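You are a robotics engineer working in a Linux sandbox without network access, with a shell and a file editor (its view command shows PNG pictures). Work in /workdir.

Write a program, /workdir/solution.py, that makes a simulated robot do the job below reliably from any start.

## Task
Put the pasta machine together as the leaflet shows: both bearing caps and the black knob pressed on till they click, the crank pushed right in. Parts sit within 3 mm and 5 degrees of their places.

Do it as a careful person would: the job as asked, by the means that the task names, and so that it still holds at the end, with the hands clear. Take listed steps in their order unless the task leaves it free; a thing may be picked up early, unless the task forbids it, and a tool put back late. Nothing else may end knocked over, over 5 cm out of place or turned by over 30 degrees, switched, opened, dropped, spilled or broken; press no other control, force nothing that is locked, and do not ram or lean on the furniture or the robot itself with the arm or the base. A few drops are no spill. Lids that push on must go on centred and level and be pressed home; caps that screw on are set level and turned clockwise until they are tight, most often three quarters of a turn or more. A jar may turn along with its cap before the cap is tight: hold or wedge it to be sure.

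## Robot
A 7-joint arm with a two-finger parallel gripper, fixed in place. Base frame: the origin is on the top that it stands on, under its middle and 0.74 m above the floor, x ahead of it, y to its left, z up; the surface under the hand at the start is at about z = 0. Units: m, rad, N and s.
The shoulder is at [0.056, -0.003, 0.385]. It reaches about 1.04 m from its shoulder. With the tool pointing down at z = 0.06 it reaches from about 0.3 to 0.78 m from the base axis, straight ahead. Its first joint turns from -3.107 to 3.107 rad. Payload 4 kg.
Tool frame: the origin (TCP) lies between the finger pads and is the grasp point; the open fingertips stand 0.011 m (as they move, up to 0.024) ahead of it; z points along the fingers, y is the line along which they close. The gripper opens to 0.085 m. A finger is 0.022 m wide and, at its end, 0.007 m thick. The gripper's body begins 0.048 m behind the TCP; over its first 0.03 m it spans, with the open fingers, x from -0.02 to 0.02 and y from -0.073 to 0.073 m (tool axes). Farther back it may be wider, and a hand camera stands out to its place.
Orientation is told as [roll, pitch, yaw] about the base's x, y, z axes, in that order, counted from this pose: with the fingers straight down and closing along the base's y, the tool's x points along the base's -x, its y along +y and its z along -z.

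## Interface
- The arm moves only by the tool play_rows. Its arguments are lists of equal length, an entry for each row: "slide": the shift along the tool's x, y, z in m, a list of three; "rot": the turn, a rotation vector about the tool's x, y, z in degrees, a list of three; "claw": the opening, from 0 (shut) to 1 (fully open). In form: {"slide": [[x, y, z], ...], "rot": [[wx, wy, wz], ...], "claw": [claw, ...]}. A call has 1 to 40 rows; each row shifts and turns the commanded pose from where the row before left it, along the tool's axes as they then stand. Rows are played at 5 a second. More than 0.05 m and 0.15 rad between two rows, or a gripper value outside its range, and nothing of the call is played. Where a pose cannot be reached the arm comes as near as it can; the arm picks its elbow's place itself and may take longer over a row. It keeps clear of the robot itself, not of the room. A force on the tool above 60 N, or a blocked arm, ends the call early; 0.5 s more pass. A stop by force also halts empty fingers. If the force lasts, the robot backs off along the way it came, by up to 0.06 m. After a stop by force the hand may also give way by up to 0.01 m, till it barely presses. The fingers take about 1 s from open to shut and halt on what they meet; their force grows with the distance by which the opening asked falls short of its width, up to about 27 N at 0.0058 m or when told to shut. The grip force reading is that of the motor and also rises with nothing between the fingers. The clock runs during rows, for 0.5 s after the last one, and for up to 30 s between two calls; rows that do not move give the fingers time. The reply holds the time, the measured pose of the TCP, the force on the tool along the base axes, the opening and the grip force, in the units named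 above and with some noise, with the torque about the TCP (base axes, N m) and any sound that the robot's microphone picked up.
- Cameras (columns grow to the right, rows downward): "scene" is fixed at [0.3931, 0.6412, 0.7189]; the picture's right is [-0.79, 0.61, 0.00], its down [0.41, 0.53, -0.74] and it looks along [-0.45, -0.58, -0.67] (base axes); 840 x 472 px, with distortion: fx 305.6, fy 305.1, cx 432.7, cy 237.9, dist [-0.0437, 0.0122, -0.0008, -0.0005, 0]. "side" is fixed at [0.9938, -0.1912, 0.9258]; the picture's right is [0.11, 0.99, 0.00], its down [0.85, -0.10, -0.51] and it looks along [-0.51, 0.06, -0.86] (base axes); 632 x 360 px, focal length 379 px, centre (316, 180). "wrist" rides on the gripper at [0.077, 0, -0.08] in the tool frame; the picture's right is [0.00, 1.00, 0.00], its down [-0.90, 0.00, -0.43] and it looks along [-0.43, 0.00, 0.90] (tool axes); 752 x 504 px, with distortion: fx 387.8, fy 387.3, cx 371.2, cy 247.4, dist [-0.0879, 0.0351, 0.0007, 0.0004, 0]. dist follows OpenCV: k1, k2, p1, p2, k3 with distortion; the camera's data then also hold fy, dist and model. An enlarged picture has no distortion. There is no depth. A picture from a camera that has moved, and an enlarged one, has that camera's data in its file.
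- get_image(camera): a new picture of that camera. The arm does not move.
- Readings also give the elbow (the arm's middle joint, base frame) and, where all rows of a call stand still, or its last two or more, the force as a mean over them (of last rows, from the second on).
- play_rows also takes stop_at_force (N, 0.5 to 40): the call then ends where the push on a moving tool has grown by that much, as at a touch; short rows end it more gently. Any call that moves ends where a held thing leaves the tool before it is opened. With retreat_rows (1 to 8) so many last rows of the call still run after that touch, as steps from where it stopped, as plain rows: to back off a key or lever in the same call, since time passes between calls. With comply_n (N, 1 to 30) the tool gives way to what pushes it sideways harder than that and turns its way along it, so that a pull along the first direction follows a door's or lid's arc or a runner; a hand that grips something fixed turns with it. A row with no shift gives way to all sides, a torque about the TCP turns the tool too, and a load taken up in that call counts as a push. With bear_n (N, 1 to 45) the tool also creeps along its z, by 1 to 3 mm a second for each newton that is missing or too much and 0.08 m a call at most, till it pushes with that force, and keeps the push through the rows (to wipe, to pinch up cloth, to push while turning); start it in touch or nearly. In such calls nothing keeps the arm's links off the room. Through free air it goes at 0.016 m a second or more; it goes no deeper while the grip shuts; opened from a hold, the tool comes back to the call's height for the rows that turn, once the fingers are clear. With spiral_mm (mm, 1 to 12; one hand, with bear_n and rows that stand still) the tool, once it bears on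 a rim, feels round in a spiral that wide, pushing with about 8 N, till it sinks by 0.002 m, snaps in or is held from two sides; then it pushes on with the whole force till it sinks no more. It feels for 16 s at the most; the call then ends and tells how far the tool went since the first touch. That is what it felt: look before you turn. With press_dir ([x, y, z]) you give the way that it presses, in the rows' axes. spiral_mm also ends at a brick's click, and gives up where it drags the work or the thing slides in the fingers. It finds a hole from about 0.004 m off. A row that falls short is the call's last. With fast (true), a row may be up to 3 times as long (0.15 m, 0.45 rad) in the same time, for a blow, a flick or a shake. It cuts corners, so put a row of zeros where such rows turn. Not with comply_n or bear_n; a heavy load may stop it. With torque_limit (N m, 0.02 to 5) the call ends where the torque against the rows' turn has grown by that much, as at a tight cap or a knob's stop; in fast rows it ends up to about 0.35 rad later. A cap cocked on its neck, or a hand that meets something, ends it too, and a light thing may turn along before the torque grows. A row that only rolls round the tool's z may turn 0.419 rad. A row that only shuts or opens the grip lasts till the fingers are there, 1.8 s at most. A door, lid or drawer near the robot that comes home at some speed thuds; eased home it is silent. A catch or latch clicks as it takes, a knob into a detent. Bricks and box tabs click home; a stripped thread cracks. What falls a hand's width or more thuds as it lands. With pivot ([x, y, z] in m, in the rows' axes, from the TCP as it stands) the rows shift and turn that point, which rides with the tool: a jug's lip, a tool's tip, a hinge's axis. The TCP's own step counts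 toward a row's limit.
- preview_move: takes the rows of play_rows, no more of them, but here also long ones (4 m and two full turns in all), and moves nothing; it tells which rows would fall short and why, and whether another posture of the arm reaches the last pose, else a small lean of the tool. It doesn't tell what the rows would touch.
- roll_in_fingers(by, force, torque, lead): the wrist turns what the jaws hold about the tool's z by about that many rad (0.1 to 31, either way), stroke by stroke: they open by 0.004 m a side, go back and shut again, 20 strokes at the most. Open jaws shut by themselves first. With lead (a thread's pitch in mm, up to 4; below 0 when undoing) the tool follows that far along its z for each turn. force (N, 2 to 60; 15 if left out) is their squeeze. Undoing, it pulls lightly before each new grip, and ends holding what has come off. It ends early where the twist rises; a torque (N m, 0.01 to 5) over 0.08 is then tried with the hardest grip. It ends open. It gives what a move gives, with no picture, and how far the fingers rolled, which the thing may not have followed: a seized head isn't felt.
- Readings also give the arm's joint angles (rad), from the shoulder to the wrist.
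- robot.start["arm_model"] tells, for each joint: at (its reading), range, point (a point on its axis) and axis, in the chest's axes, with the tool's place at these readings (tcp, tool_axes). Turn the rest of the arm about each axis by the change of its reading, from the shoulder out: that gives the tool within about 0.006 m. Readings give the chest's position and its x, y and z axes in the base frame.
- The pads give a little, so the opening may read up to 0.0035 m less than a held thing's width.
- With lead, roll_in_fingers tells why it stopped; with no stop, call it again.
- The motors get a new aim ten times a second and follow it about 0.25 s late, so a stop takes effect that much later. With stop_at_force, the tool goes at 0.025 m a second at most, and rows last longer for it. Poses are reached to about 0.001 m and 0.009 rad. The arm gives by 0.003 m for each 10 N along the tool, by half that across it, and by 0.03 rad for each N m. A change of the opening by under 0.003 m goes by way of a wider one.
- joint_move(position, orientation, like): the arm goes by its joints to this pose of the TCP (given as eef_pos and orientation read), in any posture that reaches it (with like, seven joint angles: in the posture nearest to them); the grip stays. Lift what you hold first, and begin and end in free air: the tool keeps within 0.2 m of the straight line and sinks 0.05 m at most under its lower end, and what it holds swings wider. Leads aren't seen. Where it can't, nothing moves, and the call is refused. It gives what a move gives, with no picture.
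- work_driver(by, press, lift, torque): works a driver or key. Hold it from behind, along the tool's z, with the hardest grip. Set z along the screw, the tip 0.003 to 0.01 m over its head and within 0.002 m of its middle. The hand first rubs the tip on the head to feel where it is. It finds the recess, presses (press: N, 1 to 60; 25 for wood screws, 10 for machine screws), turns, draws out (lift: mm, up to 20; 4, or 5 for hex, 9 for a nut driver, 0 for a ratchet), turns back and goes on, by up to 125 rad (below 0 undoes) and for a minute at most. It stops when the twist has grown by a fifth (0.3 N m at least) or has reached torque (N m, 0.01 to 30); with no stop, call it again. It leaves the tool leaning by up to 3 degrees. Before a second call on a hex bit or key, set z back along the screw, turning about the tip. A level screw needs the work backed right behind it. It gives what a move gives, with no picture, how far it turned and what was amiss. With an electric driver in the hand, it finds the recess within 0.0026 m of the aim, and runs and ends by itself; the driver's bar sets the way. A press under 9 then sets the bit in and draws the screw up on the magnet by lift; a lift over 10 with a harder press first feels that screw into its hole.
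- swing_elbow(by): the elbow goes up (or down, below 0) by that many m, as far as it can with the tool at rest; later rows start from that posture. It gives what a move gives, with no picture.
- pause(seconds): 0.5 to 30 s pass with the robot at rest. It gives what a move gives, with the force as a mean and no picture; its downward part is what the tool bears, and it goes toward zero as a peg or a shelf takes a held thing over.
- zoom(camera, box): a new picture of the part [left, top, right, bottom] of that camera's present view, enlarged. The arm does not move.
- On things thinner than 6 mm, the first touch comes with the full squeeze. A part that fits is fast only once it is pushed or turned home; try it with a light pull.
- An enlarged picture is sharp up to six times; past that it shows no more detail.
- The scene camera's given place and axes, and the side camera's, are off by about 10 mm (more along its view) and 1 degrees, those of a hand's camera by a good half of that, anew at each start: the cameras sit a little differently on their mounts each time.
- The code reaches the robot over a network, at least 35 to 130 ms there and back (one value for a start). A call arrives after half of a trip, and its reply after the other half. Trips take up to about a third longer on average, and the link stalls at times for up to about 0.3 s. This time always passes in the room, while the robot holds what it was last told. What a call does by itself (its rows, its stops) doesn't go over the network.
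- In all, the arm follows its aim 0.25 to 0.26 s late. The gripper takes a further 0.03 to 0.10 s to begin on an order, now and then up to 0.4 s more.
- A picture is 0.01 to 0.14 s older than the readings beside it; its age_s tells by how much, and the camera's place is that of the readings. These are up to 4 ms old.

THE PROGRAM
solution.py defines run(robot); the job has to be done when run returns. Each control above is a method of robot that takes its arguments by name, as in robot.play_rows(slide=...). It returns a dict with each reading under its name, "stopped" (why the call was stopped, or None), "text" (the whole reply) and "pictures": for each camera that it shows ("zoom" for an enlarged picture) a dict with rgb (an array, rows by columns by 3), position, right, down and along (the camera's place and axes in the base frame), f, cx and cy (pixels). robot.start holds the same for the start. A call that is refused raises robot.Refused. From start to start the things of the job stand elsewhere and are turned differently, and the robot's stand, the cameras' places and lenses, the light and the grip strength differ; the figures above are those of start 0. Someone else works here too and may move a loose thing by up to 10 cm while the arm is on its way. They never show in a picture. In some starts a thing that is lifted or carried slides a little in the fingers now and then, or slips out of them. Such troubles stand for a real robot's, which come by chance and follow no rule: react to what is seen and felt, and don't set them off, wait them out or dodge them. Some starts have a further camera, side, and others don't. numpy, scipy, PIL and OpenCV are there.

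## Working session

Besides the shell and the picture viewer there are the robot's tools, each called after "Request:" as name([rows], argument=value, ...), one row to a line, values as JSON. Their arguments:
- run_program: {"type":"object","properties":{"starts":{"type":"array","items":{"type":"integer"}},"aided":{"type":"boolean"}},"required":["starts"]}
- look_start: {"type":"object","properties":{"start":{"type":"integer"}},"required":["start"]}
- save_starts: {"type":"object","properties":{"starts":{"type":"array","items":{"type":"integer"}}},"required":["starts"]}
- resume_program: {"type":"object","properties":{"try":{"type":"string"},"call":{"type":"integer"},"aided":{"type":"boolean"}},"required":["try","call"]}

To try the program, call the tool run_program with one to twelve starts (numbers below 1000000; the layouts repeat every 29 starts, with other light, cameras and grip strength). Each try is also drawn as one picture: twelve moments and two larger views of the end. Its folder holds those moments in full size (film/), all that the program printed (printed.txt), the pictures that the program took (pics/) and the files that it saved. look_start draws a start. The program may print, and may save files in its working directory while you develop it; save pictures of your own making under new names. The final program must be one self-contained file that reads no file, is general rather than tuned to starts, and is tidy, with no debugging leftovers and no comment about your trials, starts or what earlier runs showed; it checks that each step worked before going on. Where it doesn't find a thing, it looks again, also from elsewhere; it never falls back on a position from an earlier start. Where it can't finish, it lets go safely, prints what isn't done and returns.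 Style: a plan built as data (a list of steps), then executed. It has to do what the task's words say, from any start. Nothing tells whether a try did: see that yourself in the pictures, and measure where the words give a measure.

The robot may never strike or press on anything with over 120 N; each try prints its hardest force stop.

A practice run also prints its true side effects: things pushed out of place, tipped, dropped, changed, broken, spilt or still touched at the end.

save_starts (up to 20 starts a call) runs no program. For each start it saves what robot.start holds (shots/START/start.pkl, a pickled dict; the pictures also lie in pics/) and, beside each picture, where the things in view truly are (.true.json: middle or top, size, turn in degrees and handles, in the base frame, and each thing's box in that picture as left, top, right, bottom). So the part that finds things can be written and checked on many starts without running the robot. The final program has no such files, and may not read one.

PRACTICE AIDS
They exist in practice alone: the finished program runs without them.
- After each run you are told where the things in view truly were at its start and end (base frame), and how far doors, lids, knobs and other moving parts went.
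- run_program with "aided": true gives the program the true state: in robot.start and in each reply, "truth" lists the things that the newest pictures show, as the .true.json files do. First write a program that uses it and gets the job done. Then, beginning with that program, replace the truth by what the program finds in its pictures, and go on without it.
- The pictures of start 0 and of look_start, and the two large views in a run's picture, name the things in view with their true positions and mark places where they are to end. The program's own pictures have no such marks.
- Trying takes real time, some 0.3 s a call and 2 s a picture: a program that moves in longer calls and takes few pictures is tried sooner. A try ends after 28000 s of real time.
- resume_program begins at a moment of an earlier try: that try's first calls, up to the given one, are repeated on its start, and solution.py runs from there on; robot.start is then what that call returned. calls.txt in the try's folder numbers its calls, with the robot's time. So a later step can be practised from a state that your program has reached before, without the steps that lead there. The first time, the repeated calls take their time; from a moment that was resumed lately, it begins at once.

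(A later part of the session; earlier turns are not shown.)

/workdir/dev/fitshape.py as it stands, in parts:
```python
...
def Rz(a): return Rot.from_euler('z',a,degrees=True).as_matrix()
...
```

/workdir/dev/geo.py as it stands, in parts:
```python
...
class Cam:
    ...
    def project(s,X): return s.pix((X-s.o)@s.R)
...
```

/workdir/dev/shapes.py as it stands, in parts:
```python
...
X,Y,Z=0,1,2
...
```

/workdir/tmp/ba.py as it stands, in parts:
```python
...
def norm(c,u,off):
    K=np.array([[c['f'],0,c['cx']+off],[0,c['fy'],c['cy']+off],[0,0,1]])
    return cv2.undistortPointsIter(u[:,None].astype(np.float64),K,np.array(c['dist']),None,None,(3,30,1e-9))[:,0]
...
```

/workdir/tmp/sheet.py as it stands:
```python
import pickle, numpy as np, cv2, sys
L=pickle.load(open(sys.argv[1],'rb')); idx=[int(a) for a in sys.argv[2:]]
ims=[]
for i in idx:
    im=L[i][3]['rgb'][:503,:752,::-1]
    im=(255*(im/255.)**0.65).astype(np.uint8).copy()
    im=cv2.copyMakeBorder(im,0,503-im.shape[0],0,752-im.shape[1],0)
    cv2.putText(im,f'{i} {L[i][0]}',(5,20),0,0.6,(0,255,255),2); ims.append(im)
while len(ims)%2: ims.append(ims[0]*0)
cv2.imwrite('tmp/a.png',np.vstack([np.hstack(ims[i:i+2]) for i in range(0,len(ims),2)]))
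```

```bash
cd /workdir; cut -c1-150 runs/007_start0/printed.txt | sed 's/  */ /g'
```

```text
arrive t 6.1 [ -0.7 -0.8 160.1] [-5. -5. -0.2] [-0.803, 0.681, -0.51, 1.918, 0.503, 0.674, -0.799] [0.2, -0.5, -0.3] [0.0, -0.01, 0.0]
time_s: 7.9
eef_pos: [0.4362, -0.1797, 0.16]
orientation: [-0.005, -0.004, 2.354]
contact_force: [0.0, -0.5, 0.2]
torque: [-0.03, -0.01, -0.01]
finger_gap: 0.0851
grasp_force: 0.0
joint angles: [-0.524, 0.614, -0.099, 1.932, 0.091, 0.6, -0.421]
elbow: [0.264, -0.1289, 0.7264]
out of reach, approached as far as the arm can: row 1
chest position: [-0.0, -0.0001, 0.3848]
chest axes: [[1.0, 0.0, 0.0], [0.0, 1.0, 0.0], [0.0, 0.0, 1.0]]
swing t 7.9 [ -0.3 -1. 160. ] [-5. -4. -2.2] [-0.524, 0.614, -0.099, 1.932, 0.091, 0.6, -0.421] [0.0, -0.5, 0.2] [-0.03, -0.01, -0.01]
(0, 0, 0) (0, 0, 0) t 8.6 [ -0.3 -1. 159.8] [-5. -4. -2.2] [-0.524, 0.616, -0.099, 1.932, 0.091, 0.6, -0.421] [0.1, 0.3, 0.0] [0.0, 0.01, 0.0]
(0, 0, 0) (0, 0, 0) t 9.4 [ -0.3 -1. 159.8] [-5. -4. -2.2] [-0.524, 0.616, -0.099, 1.932, 0.091, 0.6, -0.421] [0.2, 0.7, 0.2] [0.0, -0.01, 0.0]
(0, 0, 0) (0, 0, 0) t 10.2 [ -0.3 -1. 159.8] [-5. -4. -2.2] [-0.524, 0.614, -0.099, 1.932, 0.091, 0.6, -0.421] [0.6, 0.1, -0.9] [0.04, 0.03, 0.0]
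pause t 12.7 [ -0.3 -1. 159.8] [-5. -4. -2.2] [-0.524, 0.614, -0.099, 1.932, 0.091, 0.6, -0.421] [-0.4, -0.2, -0.3] [0.02, 0.0, 0.01]
[0.3, 0, 0] (0, 0, 0) t 13.5 [ -0.4 0.1 159.8] [-5. -5. -2.2] [-0.527, 0.614, -0.101, 1.934, 0.091, 0.6, -0.419] [1.0, -0.6, 0.3] [0.02, 0.0, -0.0
[0.3, 0, 0] (0, 0, 0) t 14.2 [ -0.4 -0.6 160. ] [-5. -4. -2.2] [-0.524, 0.614, -0.099, 1.932, 0.091, 0.6, -0.421] [-0.1, -0.2, -0.7] [0.01, -0.02, 
[0.3, 0, 0] (0, 0, 0) t 15.0 [ -0.3 -0.6 159.9] [-5. -5. -2.2] [-0.524, 0.616, -0.099, 1.932, 0.091, 0.6, -0.421] [0.3, -0.2, -0.2] [0.01, 0.0, 0.0
[0.3, 0, 0] (0, 0, 0) t 15.8 [ -0.3 -0.6 159.9] [-5. -4. -2.2] [-0.524, 0.616, -0.099, 1.932, 0.091, 0.6, -0.421] [-0.4, 0.1, 0.9] [-0.02, -0.02, -
[0.3, 0, 0] (0, 0, 0) t 16.6 [ -1.4 -0. 159.9] [-5. -5. -2.2] [-0.527, 0.616, -0.101, 1.93, 0.091, 0.602, -0.417] [-1.4, -0.1, 0.0] [-0.02, 0.04, 
[-0.3, 0, 0] (0, 0, 0) t 17.3 [ -0.1 -0. 159.7] [-5. -4. -2.2] [-0.525, 0.616, -0.099, 1.934, 0.091, 0.599, -0.419] [0.4, -0.9, -0.3] [0.01, 0.03,
[-0.3, 0, 0] (0, 0, 0) t 18.1 [ -0.3 0. 159.9] [-5. -4. -2.2] [-0.527, 0.614, -0.099, 1.934, 0.091, 0.6, -0.419] [-0.2, 0.5, 0.6] [0.02, -0.01, 0
[-0.3, 0, 0] (0, 0, 0) t 18.9 [ -0.1 -1. 159.8] [-5. -4. -2.2] [-0.524, 0.616, -0.099, 1.932, 0.091, 0.6, -0.421] [-0.3, -0.7, -0.4] [0.01, 0.02, 
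[-0.3, 0, 0] (0, 0, 0) t 19.6 [ -0.1 -0.8 159.8] [-5. -5. -2.2] [-0.524, 0.616, -0.099, 1.932, 0.091, 0.6, -0.421] [0.5, 0.0, 1.1] [0.04, 0.01, 0.0
[-0.3, 0, 0] (0, 0, 0) t 20.4 [ 0.9 -0.8 159.7] [-5. -4. -2.2] [-0.524, 0.614, -0.099, 1.936, 0.091, 0.597, -0.421] [0.7, -0.1, 1.3] [-0.01, -0.02
[3, 0, 0] (0, 0, 0) t 21.2 [ -2.5 -0.2 159.6] [-5. -5. -2.2] [-0.527, 0.618, -0.099, 1.927, 0.091, 0.604, -0.417] [0.2, 0.0, -0.4] [0.02, 0.02, -0.
[-3, 0, 0] (0, 0, 0) t 21.9 [ -0.1 -0.9 159.5] [-5. -4. -2.2] [-0.524, 0.616, -0.099, 1.934, 0.091, 0.599, -0.421] [0.4, 0.2, 0.1] [0.02, -0.04, -0
[0, 0.3, 0] (0, 0, 0) t 22.7 [ -0.2 -0.9 159.5] [-5. -4. -2.2] [-0.524, 0.616, -0.099, 1.932, 0.091, 0.6, -0.421] [0.1, 0.5, -0.4] [0.01, -0.02, 0.
[0, 0.3, 0] (0, 0, 0) t 23.5 [ 0.7 0.4 158.5] [-5. -5. -2.2] [-0.525, 0.616, -0.099, 1.937, 0.091, 0.593, -0.419] [0.2, 0.0, -1.3] [0.01, 0.0, -0
[0, 0.3, 0] (0, 0, 0) t 24.2 [ -0.4 0.1 158.5] [-5. -5. -2.2] [-0.525, 0.618, -0.099, 1.934, 0.091, 0.597, -0.419] [0.0, -0.4, -0.2] [0.01, 0.02, 
[0, 0.3, 0] (0, 0, 0) t 25.0 [ -0.3 0.1 159.4] [-5. -4. -2.2] [-0.525, 0.616, -0.099, 1.934, 0.091, 0.599, -0.417] [-0.2, 0.6, -0.5] [-0.01, -0.01
[0, 0.3, 0] (0, 0, 0) t 25.8 [ -0.2 0.2 159.3] [-5. -5. -2.2] [-0.525, 0.616, -0.099, 1.934, 0.091, 0.599, -0.417] [-0.1, 0.0, -0.6] [0.04, 0.01, 
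[0, -0.3, 0] (0, 0, 0) t 26.5 [ 0.6 1.3 159.3] [-5. -4. -2.2] [-0.529, 0.614, -0.099, 1.937, 0.091, 0.595, -0.415] [-0.3, 0.7, -0.7] [0.0, -0.02,
[0, -0.3, 0] (0, 0, 0) t 27.3 [ 0.6 0.1 159.4] [-5. -4. -2.2] [-0.525, 0.614, -0.099, 1.937, 0.091, 0.597, -0.419] [0.0, -0.7, 0.1] [0.01, 0.01, 
[0, -0.3, 0] (0, 0, 0) t 28.1 [ 0.6 0.2 159.3] [-5. -5. -2.2] [-0.525, 0.614, -0.099, 1.937, 0.091, 0.597, -0.419] [-0.4, 0.4, 0.0] [0.0, 0.03, 0
[0, -0.3, 0] (0, 0, 0) t 28.8 [ 0.6 0.2 159.3] [-5. -4. -2.2] [-0.525, 0.614, -0.099, 1.937, 0.091, 0.597, -0.419] [-1.1, -0.4, 0.0] [0.02, 0.0, 
[0, -0.3, 0] (0, 0, 0) t 29.6 [ 0.6 0.2 159.3] [-5. -4. -2.2] [-0.525, 0.614, -0.099, 1.937, 0.091, 0.597, -0.419] [-1.2, -0.3, 0.3] [-0.03, 0.01
[0, 3, 0] (0, 0, 0) t 30.4 [ 0.3 2.7 159.5] [-5. -5. -2.2] [-0.532, 0.614, -0.099, 1.939, 0.091, 0.595, -0.412] [-0.4, -0.3, -0.6] [-0.04, -0.03,
[0, -3, 0] (0, 0, 0) t 31.1 [ -0.2 -0.5 159.6] [-5. -5. -2.2] [-0.524, 0.616, -0.098, 1.932, 0.089, 0.599, -0.419] [0.1, -0.2, -0.6] [-0.03, 0.0, 0
[0, 0, 0.3] (0, 0, 0) t 31.9 [ 0.3 -0.4 159.5] [-5. -4. -2.2] [-0.524, 0.614, -0.098, 1.936, 0.089, 0.597, -0.419] [-0.6, -0.4, -0.1] [0.01, -0.01
[0, 0, 0.3] (0, 0, 0) t 32.7 [ 0.4 -0.4 159.2] [-5. -5. -2.2] [-0.524, 0.616, -0.098, 1.936, 0.089, 0.597, -0.419] [0.1, 0.4, 0.0] [0.03, -0.02, -
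[0, 0, 0.3] (0, 0, 0) t 33.4 [ 0.5 -1.3 159.2] [-5. -4. -2.2] [-0.52, 0.616, -0.098, 1.936, 0.089, 0.597, -0.421] [-0.1, -0.5, 0.0] [0.01, -0.06, 
[0, 0, 0.3] (0, 0, 0) t 34.2 [ 0.2 -1.3 157.9] [-5. -5. -2.2] [-0.52, 0.62, -0.098, 1.936, 0.089, 0.593, -0.421] [0.0, 0.2, 0.2] [-0.01, -0.01, 0.
[0, 0, 0.3] (0, 0, 0) t 35.0 [ 0.1 -1.4 158.1] [-5. -4. -2.2] [-0.52, 0.618, -0.098, 1.936, 0.089, 0.593, -0.421] [-0.1, -0.3, 0.0] [0.03, -0.02, 
[0, 0, -0.3] (0, 0, 0) t 35.7 [ 0.1 -1.4 158.1] [-5. -4. -2.2] [-0.52, 0.618, -0.098, 1.936, 0.089, 0.593, -0.421] [-0.5, 0.1, 0.3] [0.0, 0.03, 0.
[0, 0, -0.3] (0, 0, 0) t 36.5 [ 0.1 -1.4 158. ] [-5. -5. -2.2] [-0.52, 0.618, -0.098, 1.936, 0.089, 0.593, -0.421] [-0.2, 0.3, -0.1] [-0.03, -0.02
[0, 0, -0.3] (0, 0, 0) t 37.3 [ 0.1 -1.4 158.1] [-5. -4. -2.2] [-0.52, 0.618, -0.098, 1.936, 0.089, 0.593, -0.421] [-0.1, 0.2, -0.8] [0.03, -0.02,
[0, 0, -0.3] (0, 0, 0) t 38.1 [ 0.3 -1.4 159.3] [-5. -4. -2.2] [-0.52, 0.616, -0.098, 1.936, 0.089, 0.597, -0.421] [-0.8, -0.2, 0.6] [-0.03, 0.01,
[0, 0, -0.3] (0, 0, 0) t 38.9 [ 0.3 -1.4 159.1] [-5. -5. -2.2] [-0.52, 0.616, -0.098, 1.936, 0.089, 0.597, -0.421] [-0.7, 0.9, 0.0] [0.0, 0.0, 0.0
[0, 0, 3] (0, 0, 0) t 39.6 [ 1.3 -1.3 156.4] [-5. -5. -2.2] [-0.52, 0.621, -0.096, 1.939, 0.089, 0.588, -0.422] [-0.6, 0.4, 0.8] [0.03, -0.01, 0.0
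[0, 0, -3] (0, 0, 0) t 40.4 [ 0.1 -1.6 159.9] [-5. -4. -2.2] [-0.52, 0.614, -0.098, 1.934, 0.089, 0.599, -0.421] [0.4, 0.1, -0.1] [-0.01, 0.01, 0.
(0, 0, 0) [3, 0, 0] t 41.2 [ 0.3 -1.6 159.6] [-5. -5. -2.2] [-0.52, 0.616, -0.098, 1.934, 0.089, 0.599, -0.421] [0.6, -0.5, -0.4] [0.01, 0.0, -0.0
(0, 0, 0) [3, 0, 0] t 41.9 [ 0.2 -1.5 159.6] [-5. -4. -2.2] [-0.52, 0.616, -0.098, 1.934, 0.089, 0.599, -0.421] [-0.2, 0.5, -1.5] [0.03, 0.01, -0.
(0, 0, 0) [3, 0, 0] t 42.7 [ 0.2 -1.5 159.7] [-5. -4. -2.2] [-0.52, 0.616, -0.098, 1.934, 0.089, 0.599, -0.421] [0.6, 0.8, 0.3] [-0.01, 0.01, 0.01
(0, 0, 0) [3, 0, 0] t 43.5 [ 0.3 -1.4 159.6] [-14. -5. -2.2] [-0.532, 0.616, -0.106, 1.936, 0.082, 0.595, -0.41] [-0.2, 0.3, -0.1] [0.01, -0.01,
(0, 0, 0) [3, 0, 0] t 44.2 [ 0.2 -0.4 159.4] [-14. -5. -2.2] [-0.536, 0.614, -0.106, 1.936, 0.082, 0.595, -0.407] [0.2, 0.7, -0.5] [-0.03, 0.01,
(0, 0, 0) [-3, 0, 0] t 45.0 [ 0.1 -0.4 159.4] [-14. -5. -2.2] [-0.536, 0.614, -0.106, 1.936, 0.082, 0.595, -0.407] [-0.6, -0.2, -0.6] [0.02, -0.
(0, 0, 0) [-3, 0, 0] t 45.8 [ 0.1 -0.4 159.4] [-14. -5. -2.2] [-0.536, 0.614, -0.106, 1.936, 0.082, 0.595, -0.407] [0.2, 0.3, 0.2] [0.02, -0.02,
(0, 0, 0) [-3, 0, 0] t 46.5 [ 1.1 -0.2 159.5] [-6. -4. -3.2] [-0.522, 0.614, -0.098, 1.937, 0.089, 0.595, -0.419] [0.5, -0.8, 0.0] [-0.03, -0.02, 
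(0, 0, 0) [-3, 0, 0] t 47.3 [ 1. -0.3 159.5] [-6. -4. -2.2] [-0.522, 0.614, -0.098, 1.937, 0.089, 0.597, -0.419] [0.4, 0.6, 0.0] [-0.01, 0.0, 0.0
(0, 0, 0) [-3, 0, 0] t 48.1 [ 1. -0.3 159.5] [-6. -4. -2.2] [-0.522, 0.614, -0.098, 1.937, 0.089, 0.597, -0.419] [-0.2, 0.0, 0.1] [-0.03, 0.04, 0
(0, 0, 0) [30, 0, 0] t 48.8 [ 0.3 -1.6 159.7] [-33. 2. -1.2] [-0.555, 0.611, -0.12, 1.948, 0.072, 0.576, -0.391] [0.0, 0.1, -0.9] [0.03, 0.02, 
(0, 0, 0) [-30, 0, 0] t 49.6 [ 0.6 -0.3 159.6] [-5. -2. -4.2] [-0.52, 0.613, -0.094, 1.939, 0.089, 0.593, -0.421] [-0.2, 0.3, -0.6] [-0.01, 0.03, 
(0, 0, 0) [0, 3, 0] t 50.4 [ 0.6 0.3 160.1] [-4. 0. -4.2] [-0.52, 0.611, -0.094, 1.941, 0.089, 0.593, -0.419] [0.2, 0.1, 0.0] [0.03, 0.01, 0.0]
(0, 0, 0) [0, 3, 0] t 51.1 [ 0.7 -0.8 160.3] [-4. 0. -4.2] [-0.517, 0.611, -0.094, 1.939, 0.089, 0.593, -0.422] [0.1, -0.1, -0.8] [-0.03, -0.01, 
(0, 0, 0) [0, 3, 0] t 51.9 [ 0.8 -0.8 160.1] [-5. 9. -2.2] [-0.515, 0.607, -0.091, 1.95, 0.091, 0.579, -0.424] [-0.7, -0.1, 0.5] [0.0, 0.0, 0.02]
(0, 0, 0) [0, 3, 0] t 52.7 [ 0.8 -0.8 159.9] [-5. 9. -4.2] [-0.515, 0.607, -0.091, 1.95, 0.091, 0.579, -0.424] [0.3, -1.0, -0.4] [0.03, 0.0, 0.02
(0, 0, 0) [0, 3, 0] t 53.4 [ 0.8 -0.8 160. ] [-5. 9. -4.2] [-0.515, 0.607, -0.091, 1.95, 0.091, 0.579, -0.424] [-0.1, 0.6, 0.3] [0.02, -0.02, -0.
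(0, 0, 0) [0, -3, 0] t 54.2 [ 0.8 -0.8 160. ] [-5. 9. -4.2] [-0.515, 0.607, -0.091, 1.95, 0.091, 0.579, -0.424] [-0.2, -0.3, -0.9] [-0.02, 0.0, -
(0, 0, 0) [0, -3, 0] t 55.0 [ 0.8 -0.8 160. ] [-5. 9. -4.2] [-0.515, 0.607, -0.091, 1.95, 0.091, 0.579, -0.424] [-0.1, 0.4, -0.5] [0.02, 0.01, -0
(0, 0, 0) [0, -3, 0] t 55.7 [ 0.8 -0.8 160. ] [-5. 9. -4.2] [-0.515, 0.607, -0.091, 1.95, 0.091, 0.579, -0.424] [0.2, 0.6, -0.5] [-0.04, 0.02, 0.
(0, 0, 0) [0, -3, 0] t 56.5 [ -0.3 -1.1 159.9] [-5. 0. -3.2] [-0.518, 0.614, -0.094, 1.936, 0.089, 0.595, -0.421] [0.0, 0.0, 0.0] [-0.01, -0.05, -
(0, 0, 0) [0, -3, 0] t 57.2 [ -0.3 -1.1 159.8] [-3. 0. -3.2] [-0.518, 0.614, -0.094, 1.936, 0.089, 0.595, -0.421] [0.3, -0.3, -0.1] [-0.03, 0.0, 0
(0, 0, 0) [0, 30, 0] t 58.0 [ 0.1 -1. 159.4] [ 0. 31. -3.2] [-0.494, 0.6, -0.075, 1.969, 0.103, 0.548, -0.443] [-0.3, 0.4, 0.0] [-0.04, 0.02, 0.0
(0, 0, 0) [0, -30, 0] t 58.8 [ 0.3 -1.3 159.3] [-4. 0. -5.2] [-0.515, 0.614, -0.093, 1.939, 0.089, 0.59, -0.424] [-0.6, 0.3, -0.1] [0.0, 0.0, 0.0
(0, 0, 0) [0, 0, 3] t 59.6 [ -0.1 -1. 159.6] [-3. 0. -3.2] [-0.517, 0.614, -0.093, 1.937, 0.089, 0.592, -0.422] [-0.3, 0.3, -0.6] [0.03, 0.0, -0.
(0, 0, 0) [0, 0, 3] t 60.3 [ -0.1 -1.1 159.6] [-3. 0. -3.2] [-0.517, 0.614, -0.093, 1.937, 0.089, 0.592, -0.422] [0.5, 0.1, 0.0] [0.02, 0.05, 0.02
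(0, 0, 0) [0, 0, 3] t 61.1 [ -0.1 -1.1 159.6] [ -3. 0. -12.2] [-0.513, 0.613, -0.089, 1.937, 0.086, 0.592, -0.429] [0.1, -0.2, 0.0] [0.01, 0.02, 
(0, 0, 0) [0, 0, 3] t 61.9 [ -0.1 -1.1 159.6] [ -3. 0. -12.2] [-0.515, 0.613, -0.089, 1.937, 0.086, 0.592, -0.429] [-0.3, 0.1, 0.0] [-0.01, -0.02
(0, 0, 0) [0, 0, 3] t 62.6 [ -0.1 -1.1 159.6] [ -3. 0. -12.2] [-0.515, 0.613, -0.089, 1.937, 0.086, 0.592, -0.429] [0.3, 0.1, 0.0] [0.01, -0.03, 
(0, 0, 0) [0, 0, -3] t 63.4 [ -0.1 -1.1 159.6] [ -3. 0. -12.2] [-0.515, 0.613, -0.089, 1.937, 0.086, 0.592, -0.429] [-0.6, -0.7, 0.7] [-0.02, -0.
(0, 0, 0) [0, 0, -3] t 64.2 [ -0.1 -1.1 159.6] [ -3. 0. -12.2] [-0.515, 0.613, -0.089, 1.937, 0.086, 0.592, -0.429] [-1.1, -0.1, 0.0] [-0.03, -0.
(0, 0, 0) [0, 0, -3] t 64.9 [ -0.1 -1.1 159.6] [ -3. 0. -12.2] [-0.515, 0.613, -0.089, 1.937, 0.086, 0.592, -0.429] [0.2, -0.1, -0.5] [-0.02, 0.0
(0, 0, 0) [0, 0, -3] t 65.7 [ -0.1 -1. 159.6] [-3. 0. -3.2] [-0.517, 0.614, -0.093, 1.937, 0.089, 0.592, -0.422] [-0.3, -0.4, 0.0] [-0.02, 0.02, 
(0, 0, 0) [0, 0, -3] t 66.5 [ -0.1 -1.1 159.6] [-3. 0. -3.2] [-0.515, 0.614, -0.093, 1.937, 0.089, 0.592, -0.422] [-0.8, 0.5, 0.3] [0.01, 0.0, 0.0
(0, 0, 0) [0, 0, 30] t 67.2 [ 1.2 -0.9 159.5] [ -3. 0. -30.2] [-0.51, 0.611, -0.084, 1.943, 0.08, 0.59, -0.442] [0.2, -0.5, 0.2] [0.02, -0.01, 0
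(0, 0, 0) [0, 0, -30] t 68.0 [ 1.1 -0.8 159.6] [-4. 2. -5.2] [-0.515, 0.613, -0.091, 1.941, 0.087, 0.59, -0.422] [0.2, -0.1, -0.5] [0.0, -0.02, 0
(0, 0, 40) (0, 0, 0) t 69.4 [ 2.4 0.6 119.4] [-3. 0. -3.2] [-0.504, 0.696, -0.073, 1.969, 0.096, 0.478, -0.426] [-0.4, 0.4, 0.0] [0.01, 0.0, -0.
(0, 0, -40) (0, 0, 0) t 70.8 [ 1.4 -0.7 159.8] [-3. 2. -3.2] [-0.511, 0.609, -0.086, 1.943, 0.082, 0.588, -0.417] [-0.1, -0.3, 0.0] [-0.03, -0.02
(0, 0, 40) (0, 0, 0) t 72.4 [ 2.1 -0.8 118.4] [-3. 0. -3.2] [-0.497, 0.7, -0.068, 1.965, 0.089, 0.476, -0.422] [0.0, 0.9, -0.2] [-0.02, -0.01, 0.
(0, 0, -40) (0, 0, 0) t 73.8 [ 0.4 -1.1 160. ] [-3. 2. -3.2] [-0.506, 0.611, -0.079, 1.941, 0.075, 0.59, -0.41] [-0.3, 0.7, -0.4] [0.03, -0.01, -
(0, 0, 40) (0, 0, 0) t 75.2 [ 1.6 -0.8 119.8] [-3. 0. -3.2] [-0.494, 0.698, -0.063, 1.963, 0.082, 0.482, -0.415] [0.8, 0.0, 0.0] [0.0, 0.01, -0.0
(0, 0, -40) (0, 0, 0) t 76.8 [ 0.4 -0.3 158.7] [-3. 2. -3.2] [-0.504, 0.613, -0.073, 1.943, 0.07, 0.586, -0.403] [0.5, -0.1, 0.8] [0.02, 0.01, 0.
(0, 0, 40) (0, 0, 0) t 78.3 [ 0.4 0.6 118.6] [-3. 0. -3.2] [-0.496, 0.702, -0.059, 1.962, 0.075, 0.48, -0.407] [-0.3, 0.2, 0.1] [-0.01, 0.01, 0.
(0, 0, -40) (0, 0, 0) t 79.8 [ 0.4 -1.6 160.1] [-5. 2. -5.2] [-0.497, 0.609, -0.068, 1.941, 0.063, 0.588, -0.4] [0.4, -0.4, 0.2] [-0.01, -0.02, -
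hand t 81.3 [ 1.3 -99.2 198.9] [ 9. -3. 3.8] [-0.274, 0.606, -0.052, 1.756, 0.049, 0.791, -0.583] [0.4, -0.4, 0.0] [0.03, 0.01, -0.01]
hand t 83.5 [ -1.3 -99.8 200.3] [ -8.2 -1. -787.2] [-0.152, 0.597, 0.145, 1.766, -0.124, 0.782, -1.215] [1.3, -0.3, -0.4] [0.0, -0.01, 0.01]
hand t 85.7 [ -0.3 -100. 200. ] [ -3.1 -0. -1570.2] [0.005, 0.614, 0.374, 1.77, -0.297, 0.81, -1.843] [-0.1, 0.6, -0.3] [0.02, 0.0, 0.04]
hand t 90.4 [ -0.4 -100.9 200.9] [ 5.4 -7.7 786. ] [-0.421, 0.625, -0.271, 1.74, 0.222, 0.815, 0.044] [0.1, -0.3, -0.5] [0.04, 0.0, 0.0]
```

```bash
cd /workdir; python3 - <<'E'
import pickle
L=pickle.load(open('runs/007_start0/log.pkl','rb'))
print('; '.join(f'{i} {tag} {k}' for i,(tag,k,_,c) in enumerate(L)))
E
python3 tmp/sheet.py runs/007_start0/log.pkl 9 13 17 21 25 29
```

```text
0 hover full; 1 hover full; 2 hover full; 3 hover full; 4 hover full; 5 hover full; 6 hover full; 7 hover full; 8 hand 0 full; 9 hand 0 zoom; 10 hand 0 full; 11 hand 0 zoom; 12 hand -45 full; 13 hand -45 zoom; 14 hand -45 full; 15 hand -45 zoom; 16 hand -90 full; 17 hand -90 zoom; 18 hand -90 full; 19 hand -90 zoom; 20 hand 45 full; 21 hand 45 zoom; 22 hand 45 full; 23 hand 45 zoom; 24 stand full; 25 stand zoom; 26 stand full; 27 stand zoom; 28 stand wrist full; 29 stand wrist full; 30 stand wrist full
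```

View /workdir/tmp/a.png

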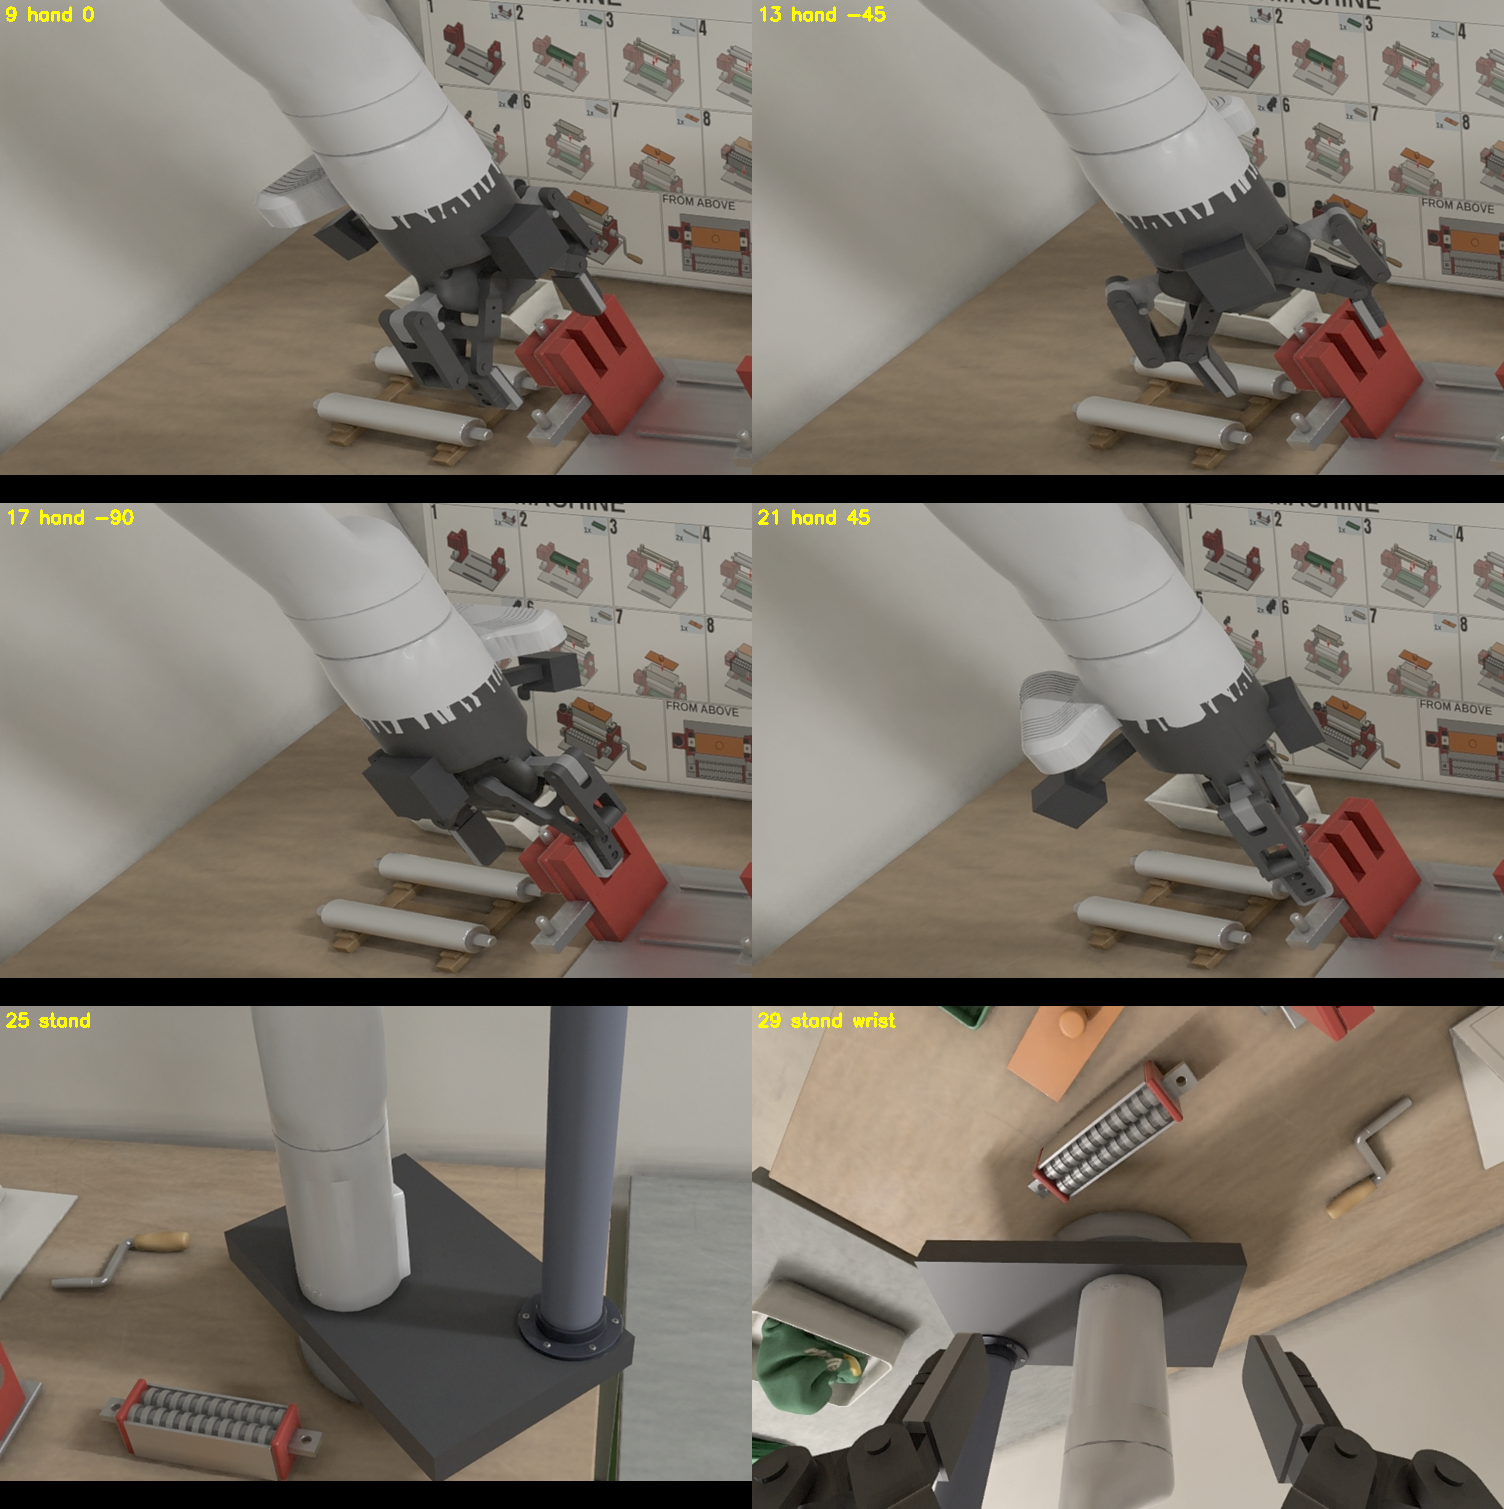

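```bash
cd /workdir; cat > tmp/hand.py <<'E'
import sys,pickle; sys.path.insert(0,'/workdir/dev')
from fitshape import *
from scipy.optimize import least_squares
np.set_printoptions(precision=1,suppress=True,linewidth=200)
L=pickle.load(open('runs/007_start0/log.pkl','rb'))
# scene camera correction from known points: crank tip, noodle holes, frame pin, post corners, roller ends
F=Rz(135); t=np.array([0.4350,-0.1803,0.0012])
W=lambda *v: t+F@np.array(v)*1e-3
N=lambda *v: np.array([0.2232,0.0172,0])+Rz(129.9)@np.array(v)*1e-3
obs=[(25,115,1407,N(-89,0,32)),(25,305,1439,N(89,0,32)),(25,52,1283,np.array([0.258,-0.284,0.005])),(9,537,412,W(-89,-72,81)),(9,491,436,np.array([0.6604,-0.3378,0.02])+Rz(130)@[0.091,0,0]),(9,599,434,W(-76.2,-35.8,8)),(9,667,376,W(-76.2,35.8,8)),(21,1375,803,W(-76.2,35.8,112.7))]
def f(x): return np.concatenate([Cam(L[i][3],x).project(X[None])[0]-[u%752,v%503] for i,u,v,X in obs]+[x[:3]*100,x[3:]*50])
s=least_squares(f,np.zeros(6),x_scale=0.01,loss='soft_l1'); print(s.x*1e3,s.fun); hs=s.x
def tri(n,*obs,tool=True,z=None):
    A=np.zeros((3,3));b=np.zeros(3)
    for i,u,v in obs:
        c=Cam(L[i][3],hs if i<28 else he); u%=752; v%=503
        q=np.array([u,v],float); nn=(q-c.c)/c.f
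        for k in range(10): nn=nn+(q-c.pix(np.r_[nn,1][None])[0])/c.f
        d=c.R@np.r_[nn,1]; d/=np.linalg.norm(d); o=c.o
        if tool: p,R=L[i][2]; d=R.T@d; o=R.T@(o-p)
        M=np.eye(3)-np.outer(d,d); A+=M;b+=M@o
    print(n,(np.linalg.solve(A,b) if z is None else o+d*(z-o[2])/d[2])*1e3)
tri('backbox outer corner top +',(9,524,243),(13,1217,284),(17,391,803))
tri('backbox outer corner top -',(9,552,208),(13,1252,262),(17,428,792))
tri('backbox outer corner low',(9,541,277),(13,1234,318),(17,410,836))
tri('backbox outer corner low',(9,571,243),(13,1272,296),(17,447,827),(21,1323,741))
tri('backbox inner top',(9,486,237),(13,1181,268),(17,362,774))
tri('cambox corner',(9,348,260),(21,1076,828))
tri('cambox corner',(9,314,236),(21,1032,810))
tri('cambox corner',(17,579,686),(13,1280,197))
tri('white tip',(9,256,203),(21,1025,755))
tri('finger tip',(9,519,404),(13,1234,392),(17,501,855))
tri('plate top corner',(25,225,1233),(29,1246,1263),tool=False)
tri('plate top corner',(25,434,1457),(29,916,1261),tool=False)
tri('plate low corner',(25,228,1255),(29,1243,1244),tool=False)
tri('plate top back',(25,406,1155),(29,1213,1366),tool=False)
tri('pole foot',(25,573,1325),tool=False,z=0.105)
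tri('plate back',(25,634,1340),tool=False,z=0.1)
tri('base',(25,347,1290),tool=False,z=0.1)
tri('foot',(29,1122,1209),tool=False,z=0.0)
tri('foot',(29,1056,1236),tool=False,z=0.0)
E
python3 tmp/hand.py; python3 - <<'E'
import pickle,cv2,numpy as np
ims=[]
for s in (2,6,13,22,25,28):
    d=pickle.load(open(f'/workdir/shots/{s}/start.pkl','rb')); ims.append(d['pictures']['side']['rgb'][:,:,::-1])
cv2.imwrite('/workdir/tmp/a.png',np.vstack([np.hstack(ims[i:i+2]) for i in range(0,6,2)]))
E
```

```text
[  4.7  -8.1 -10.3   7.9  -9.2   8.8] [ 0.4  0.2 -0.6 -0.2  1.1 -0.   0.8 -0.1 -0.6 -0.6 20.3  2.2 -1.3  1.1 -1.9 -3.2  0.5 -0.8 -1.   0.4 -0.5  0.4]
backbox outer corner top + [ -54.4   -8.5 -103.9]
backbox outer corner top - [ -54.3   17.3 -111. ]
backbox outer corner low [-55.1 -11.9 -77.4]
backbox outer corner low [-50.4  12.4 -77.5]
backbox inner top [ -48.1  -21.3 -119.8]
cambox corner [ 87.4 -12.4 -84.8]
cambox corner [  97.5  -12.6 -105.7]
cambox corner [ 64.3  31.  -90.8]
white tip [  73.9  -40.3 -156. ]
finger tip [ -0.4 -45.   13.2]
plate top corner [ 117.8 -131.9   96.4]
plate top corner [118.  215.5  97.3]
plate low corner [ 118.9 -134.4   68. ]
plate top back [ -96.2 -134.5   94.8]
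pole foot [-56.4 178.2 105. ]
plate back [-88.5 220.6 100. ]
base [ 69.7  13.6 100. ]
foot [112.7  -1.3   0. ]
foot [67.  84.6  0. ]
```

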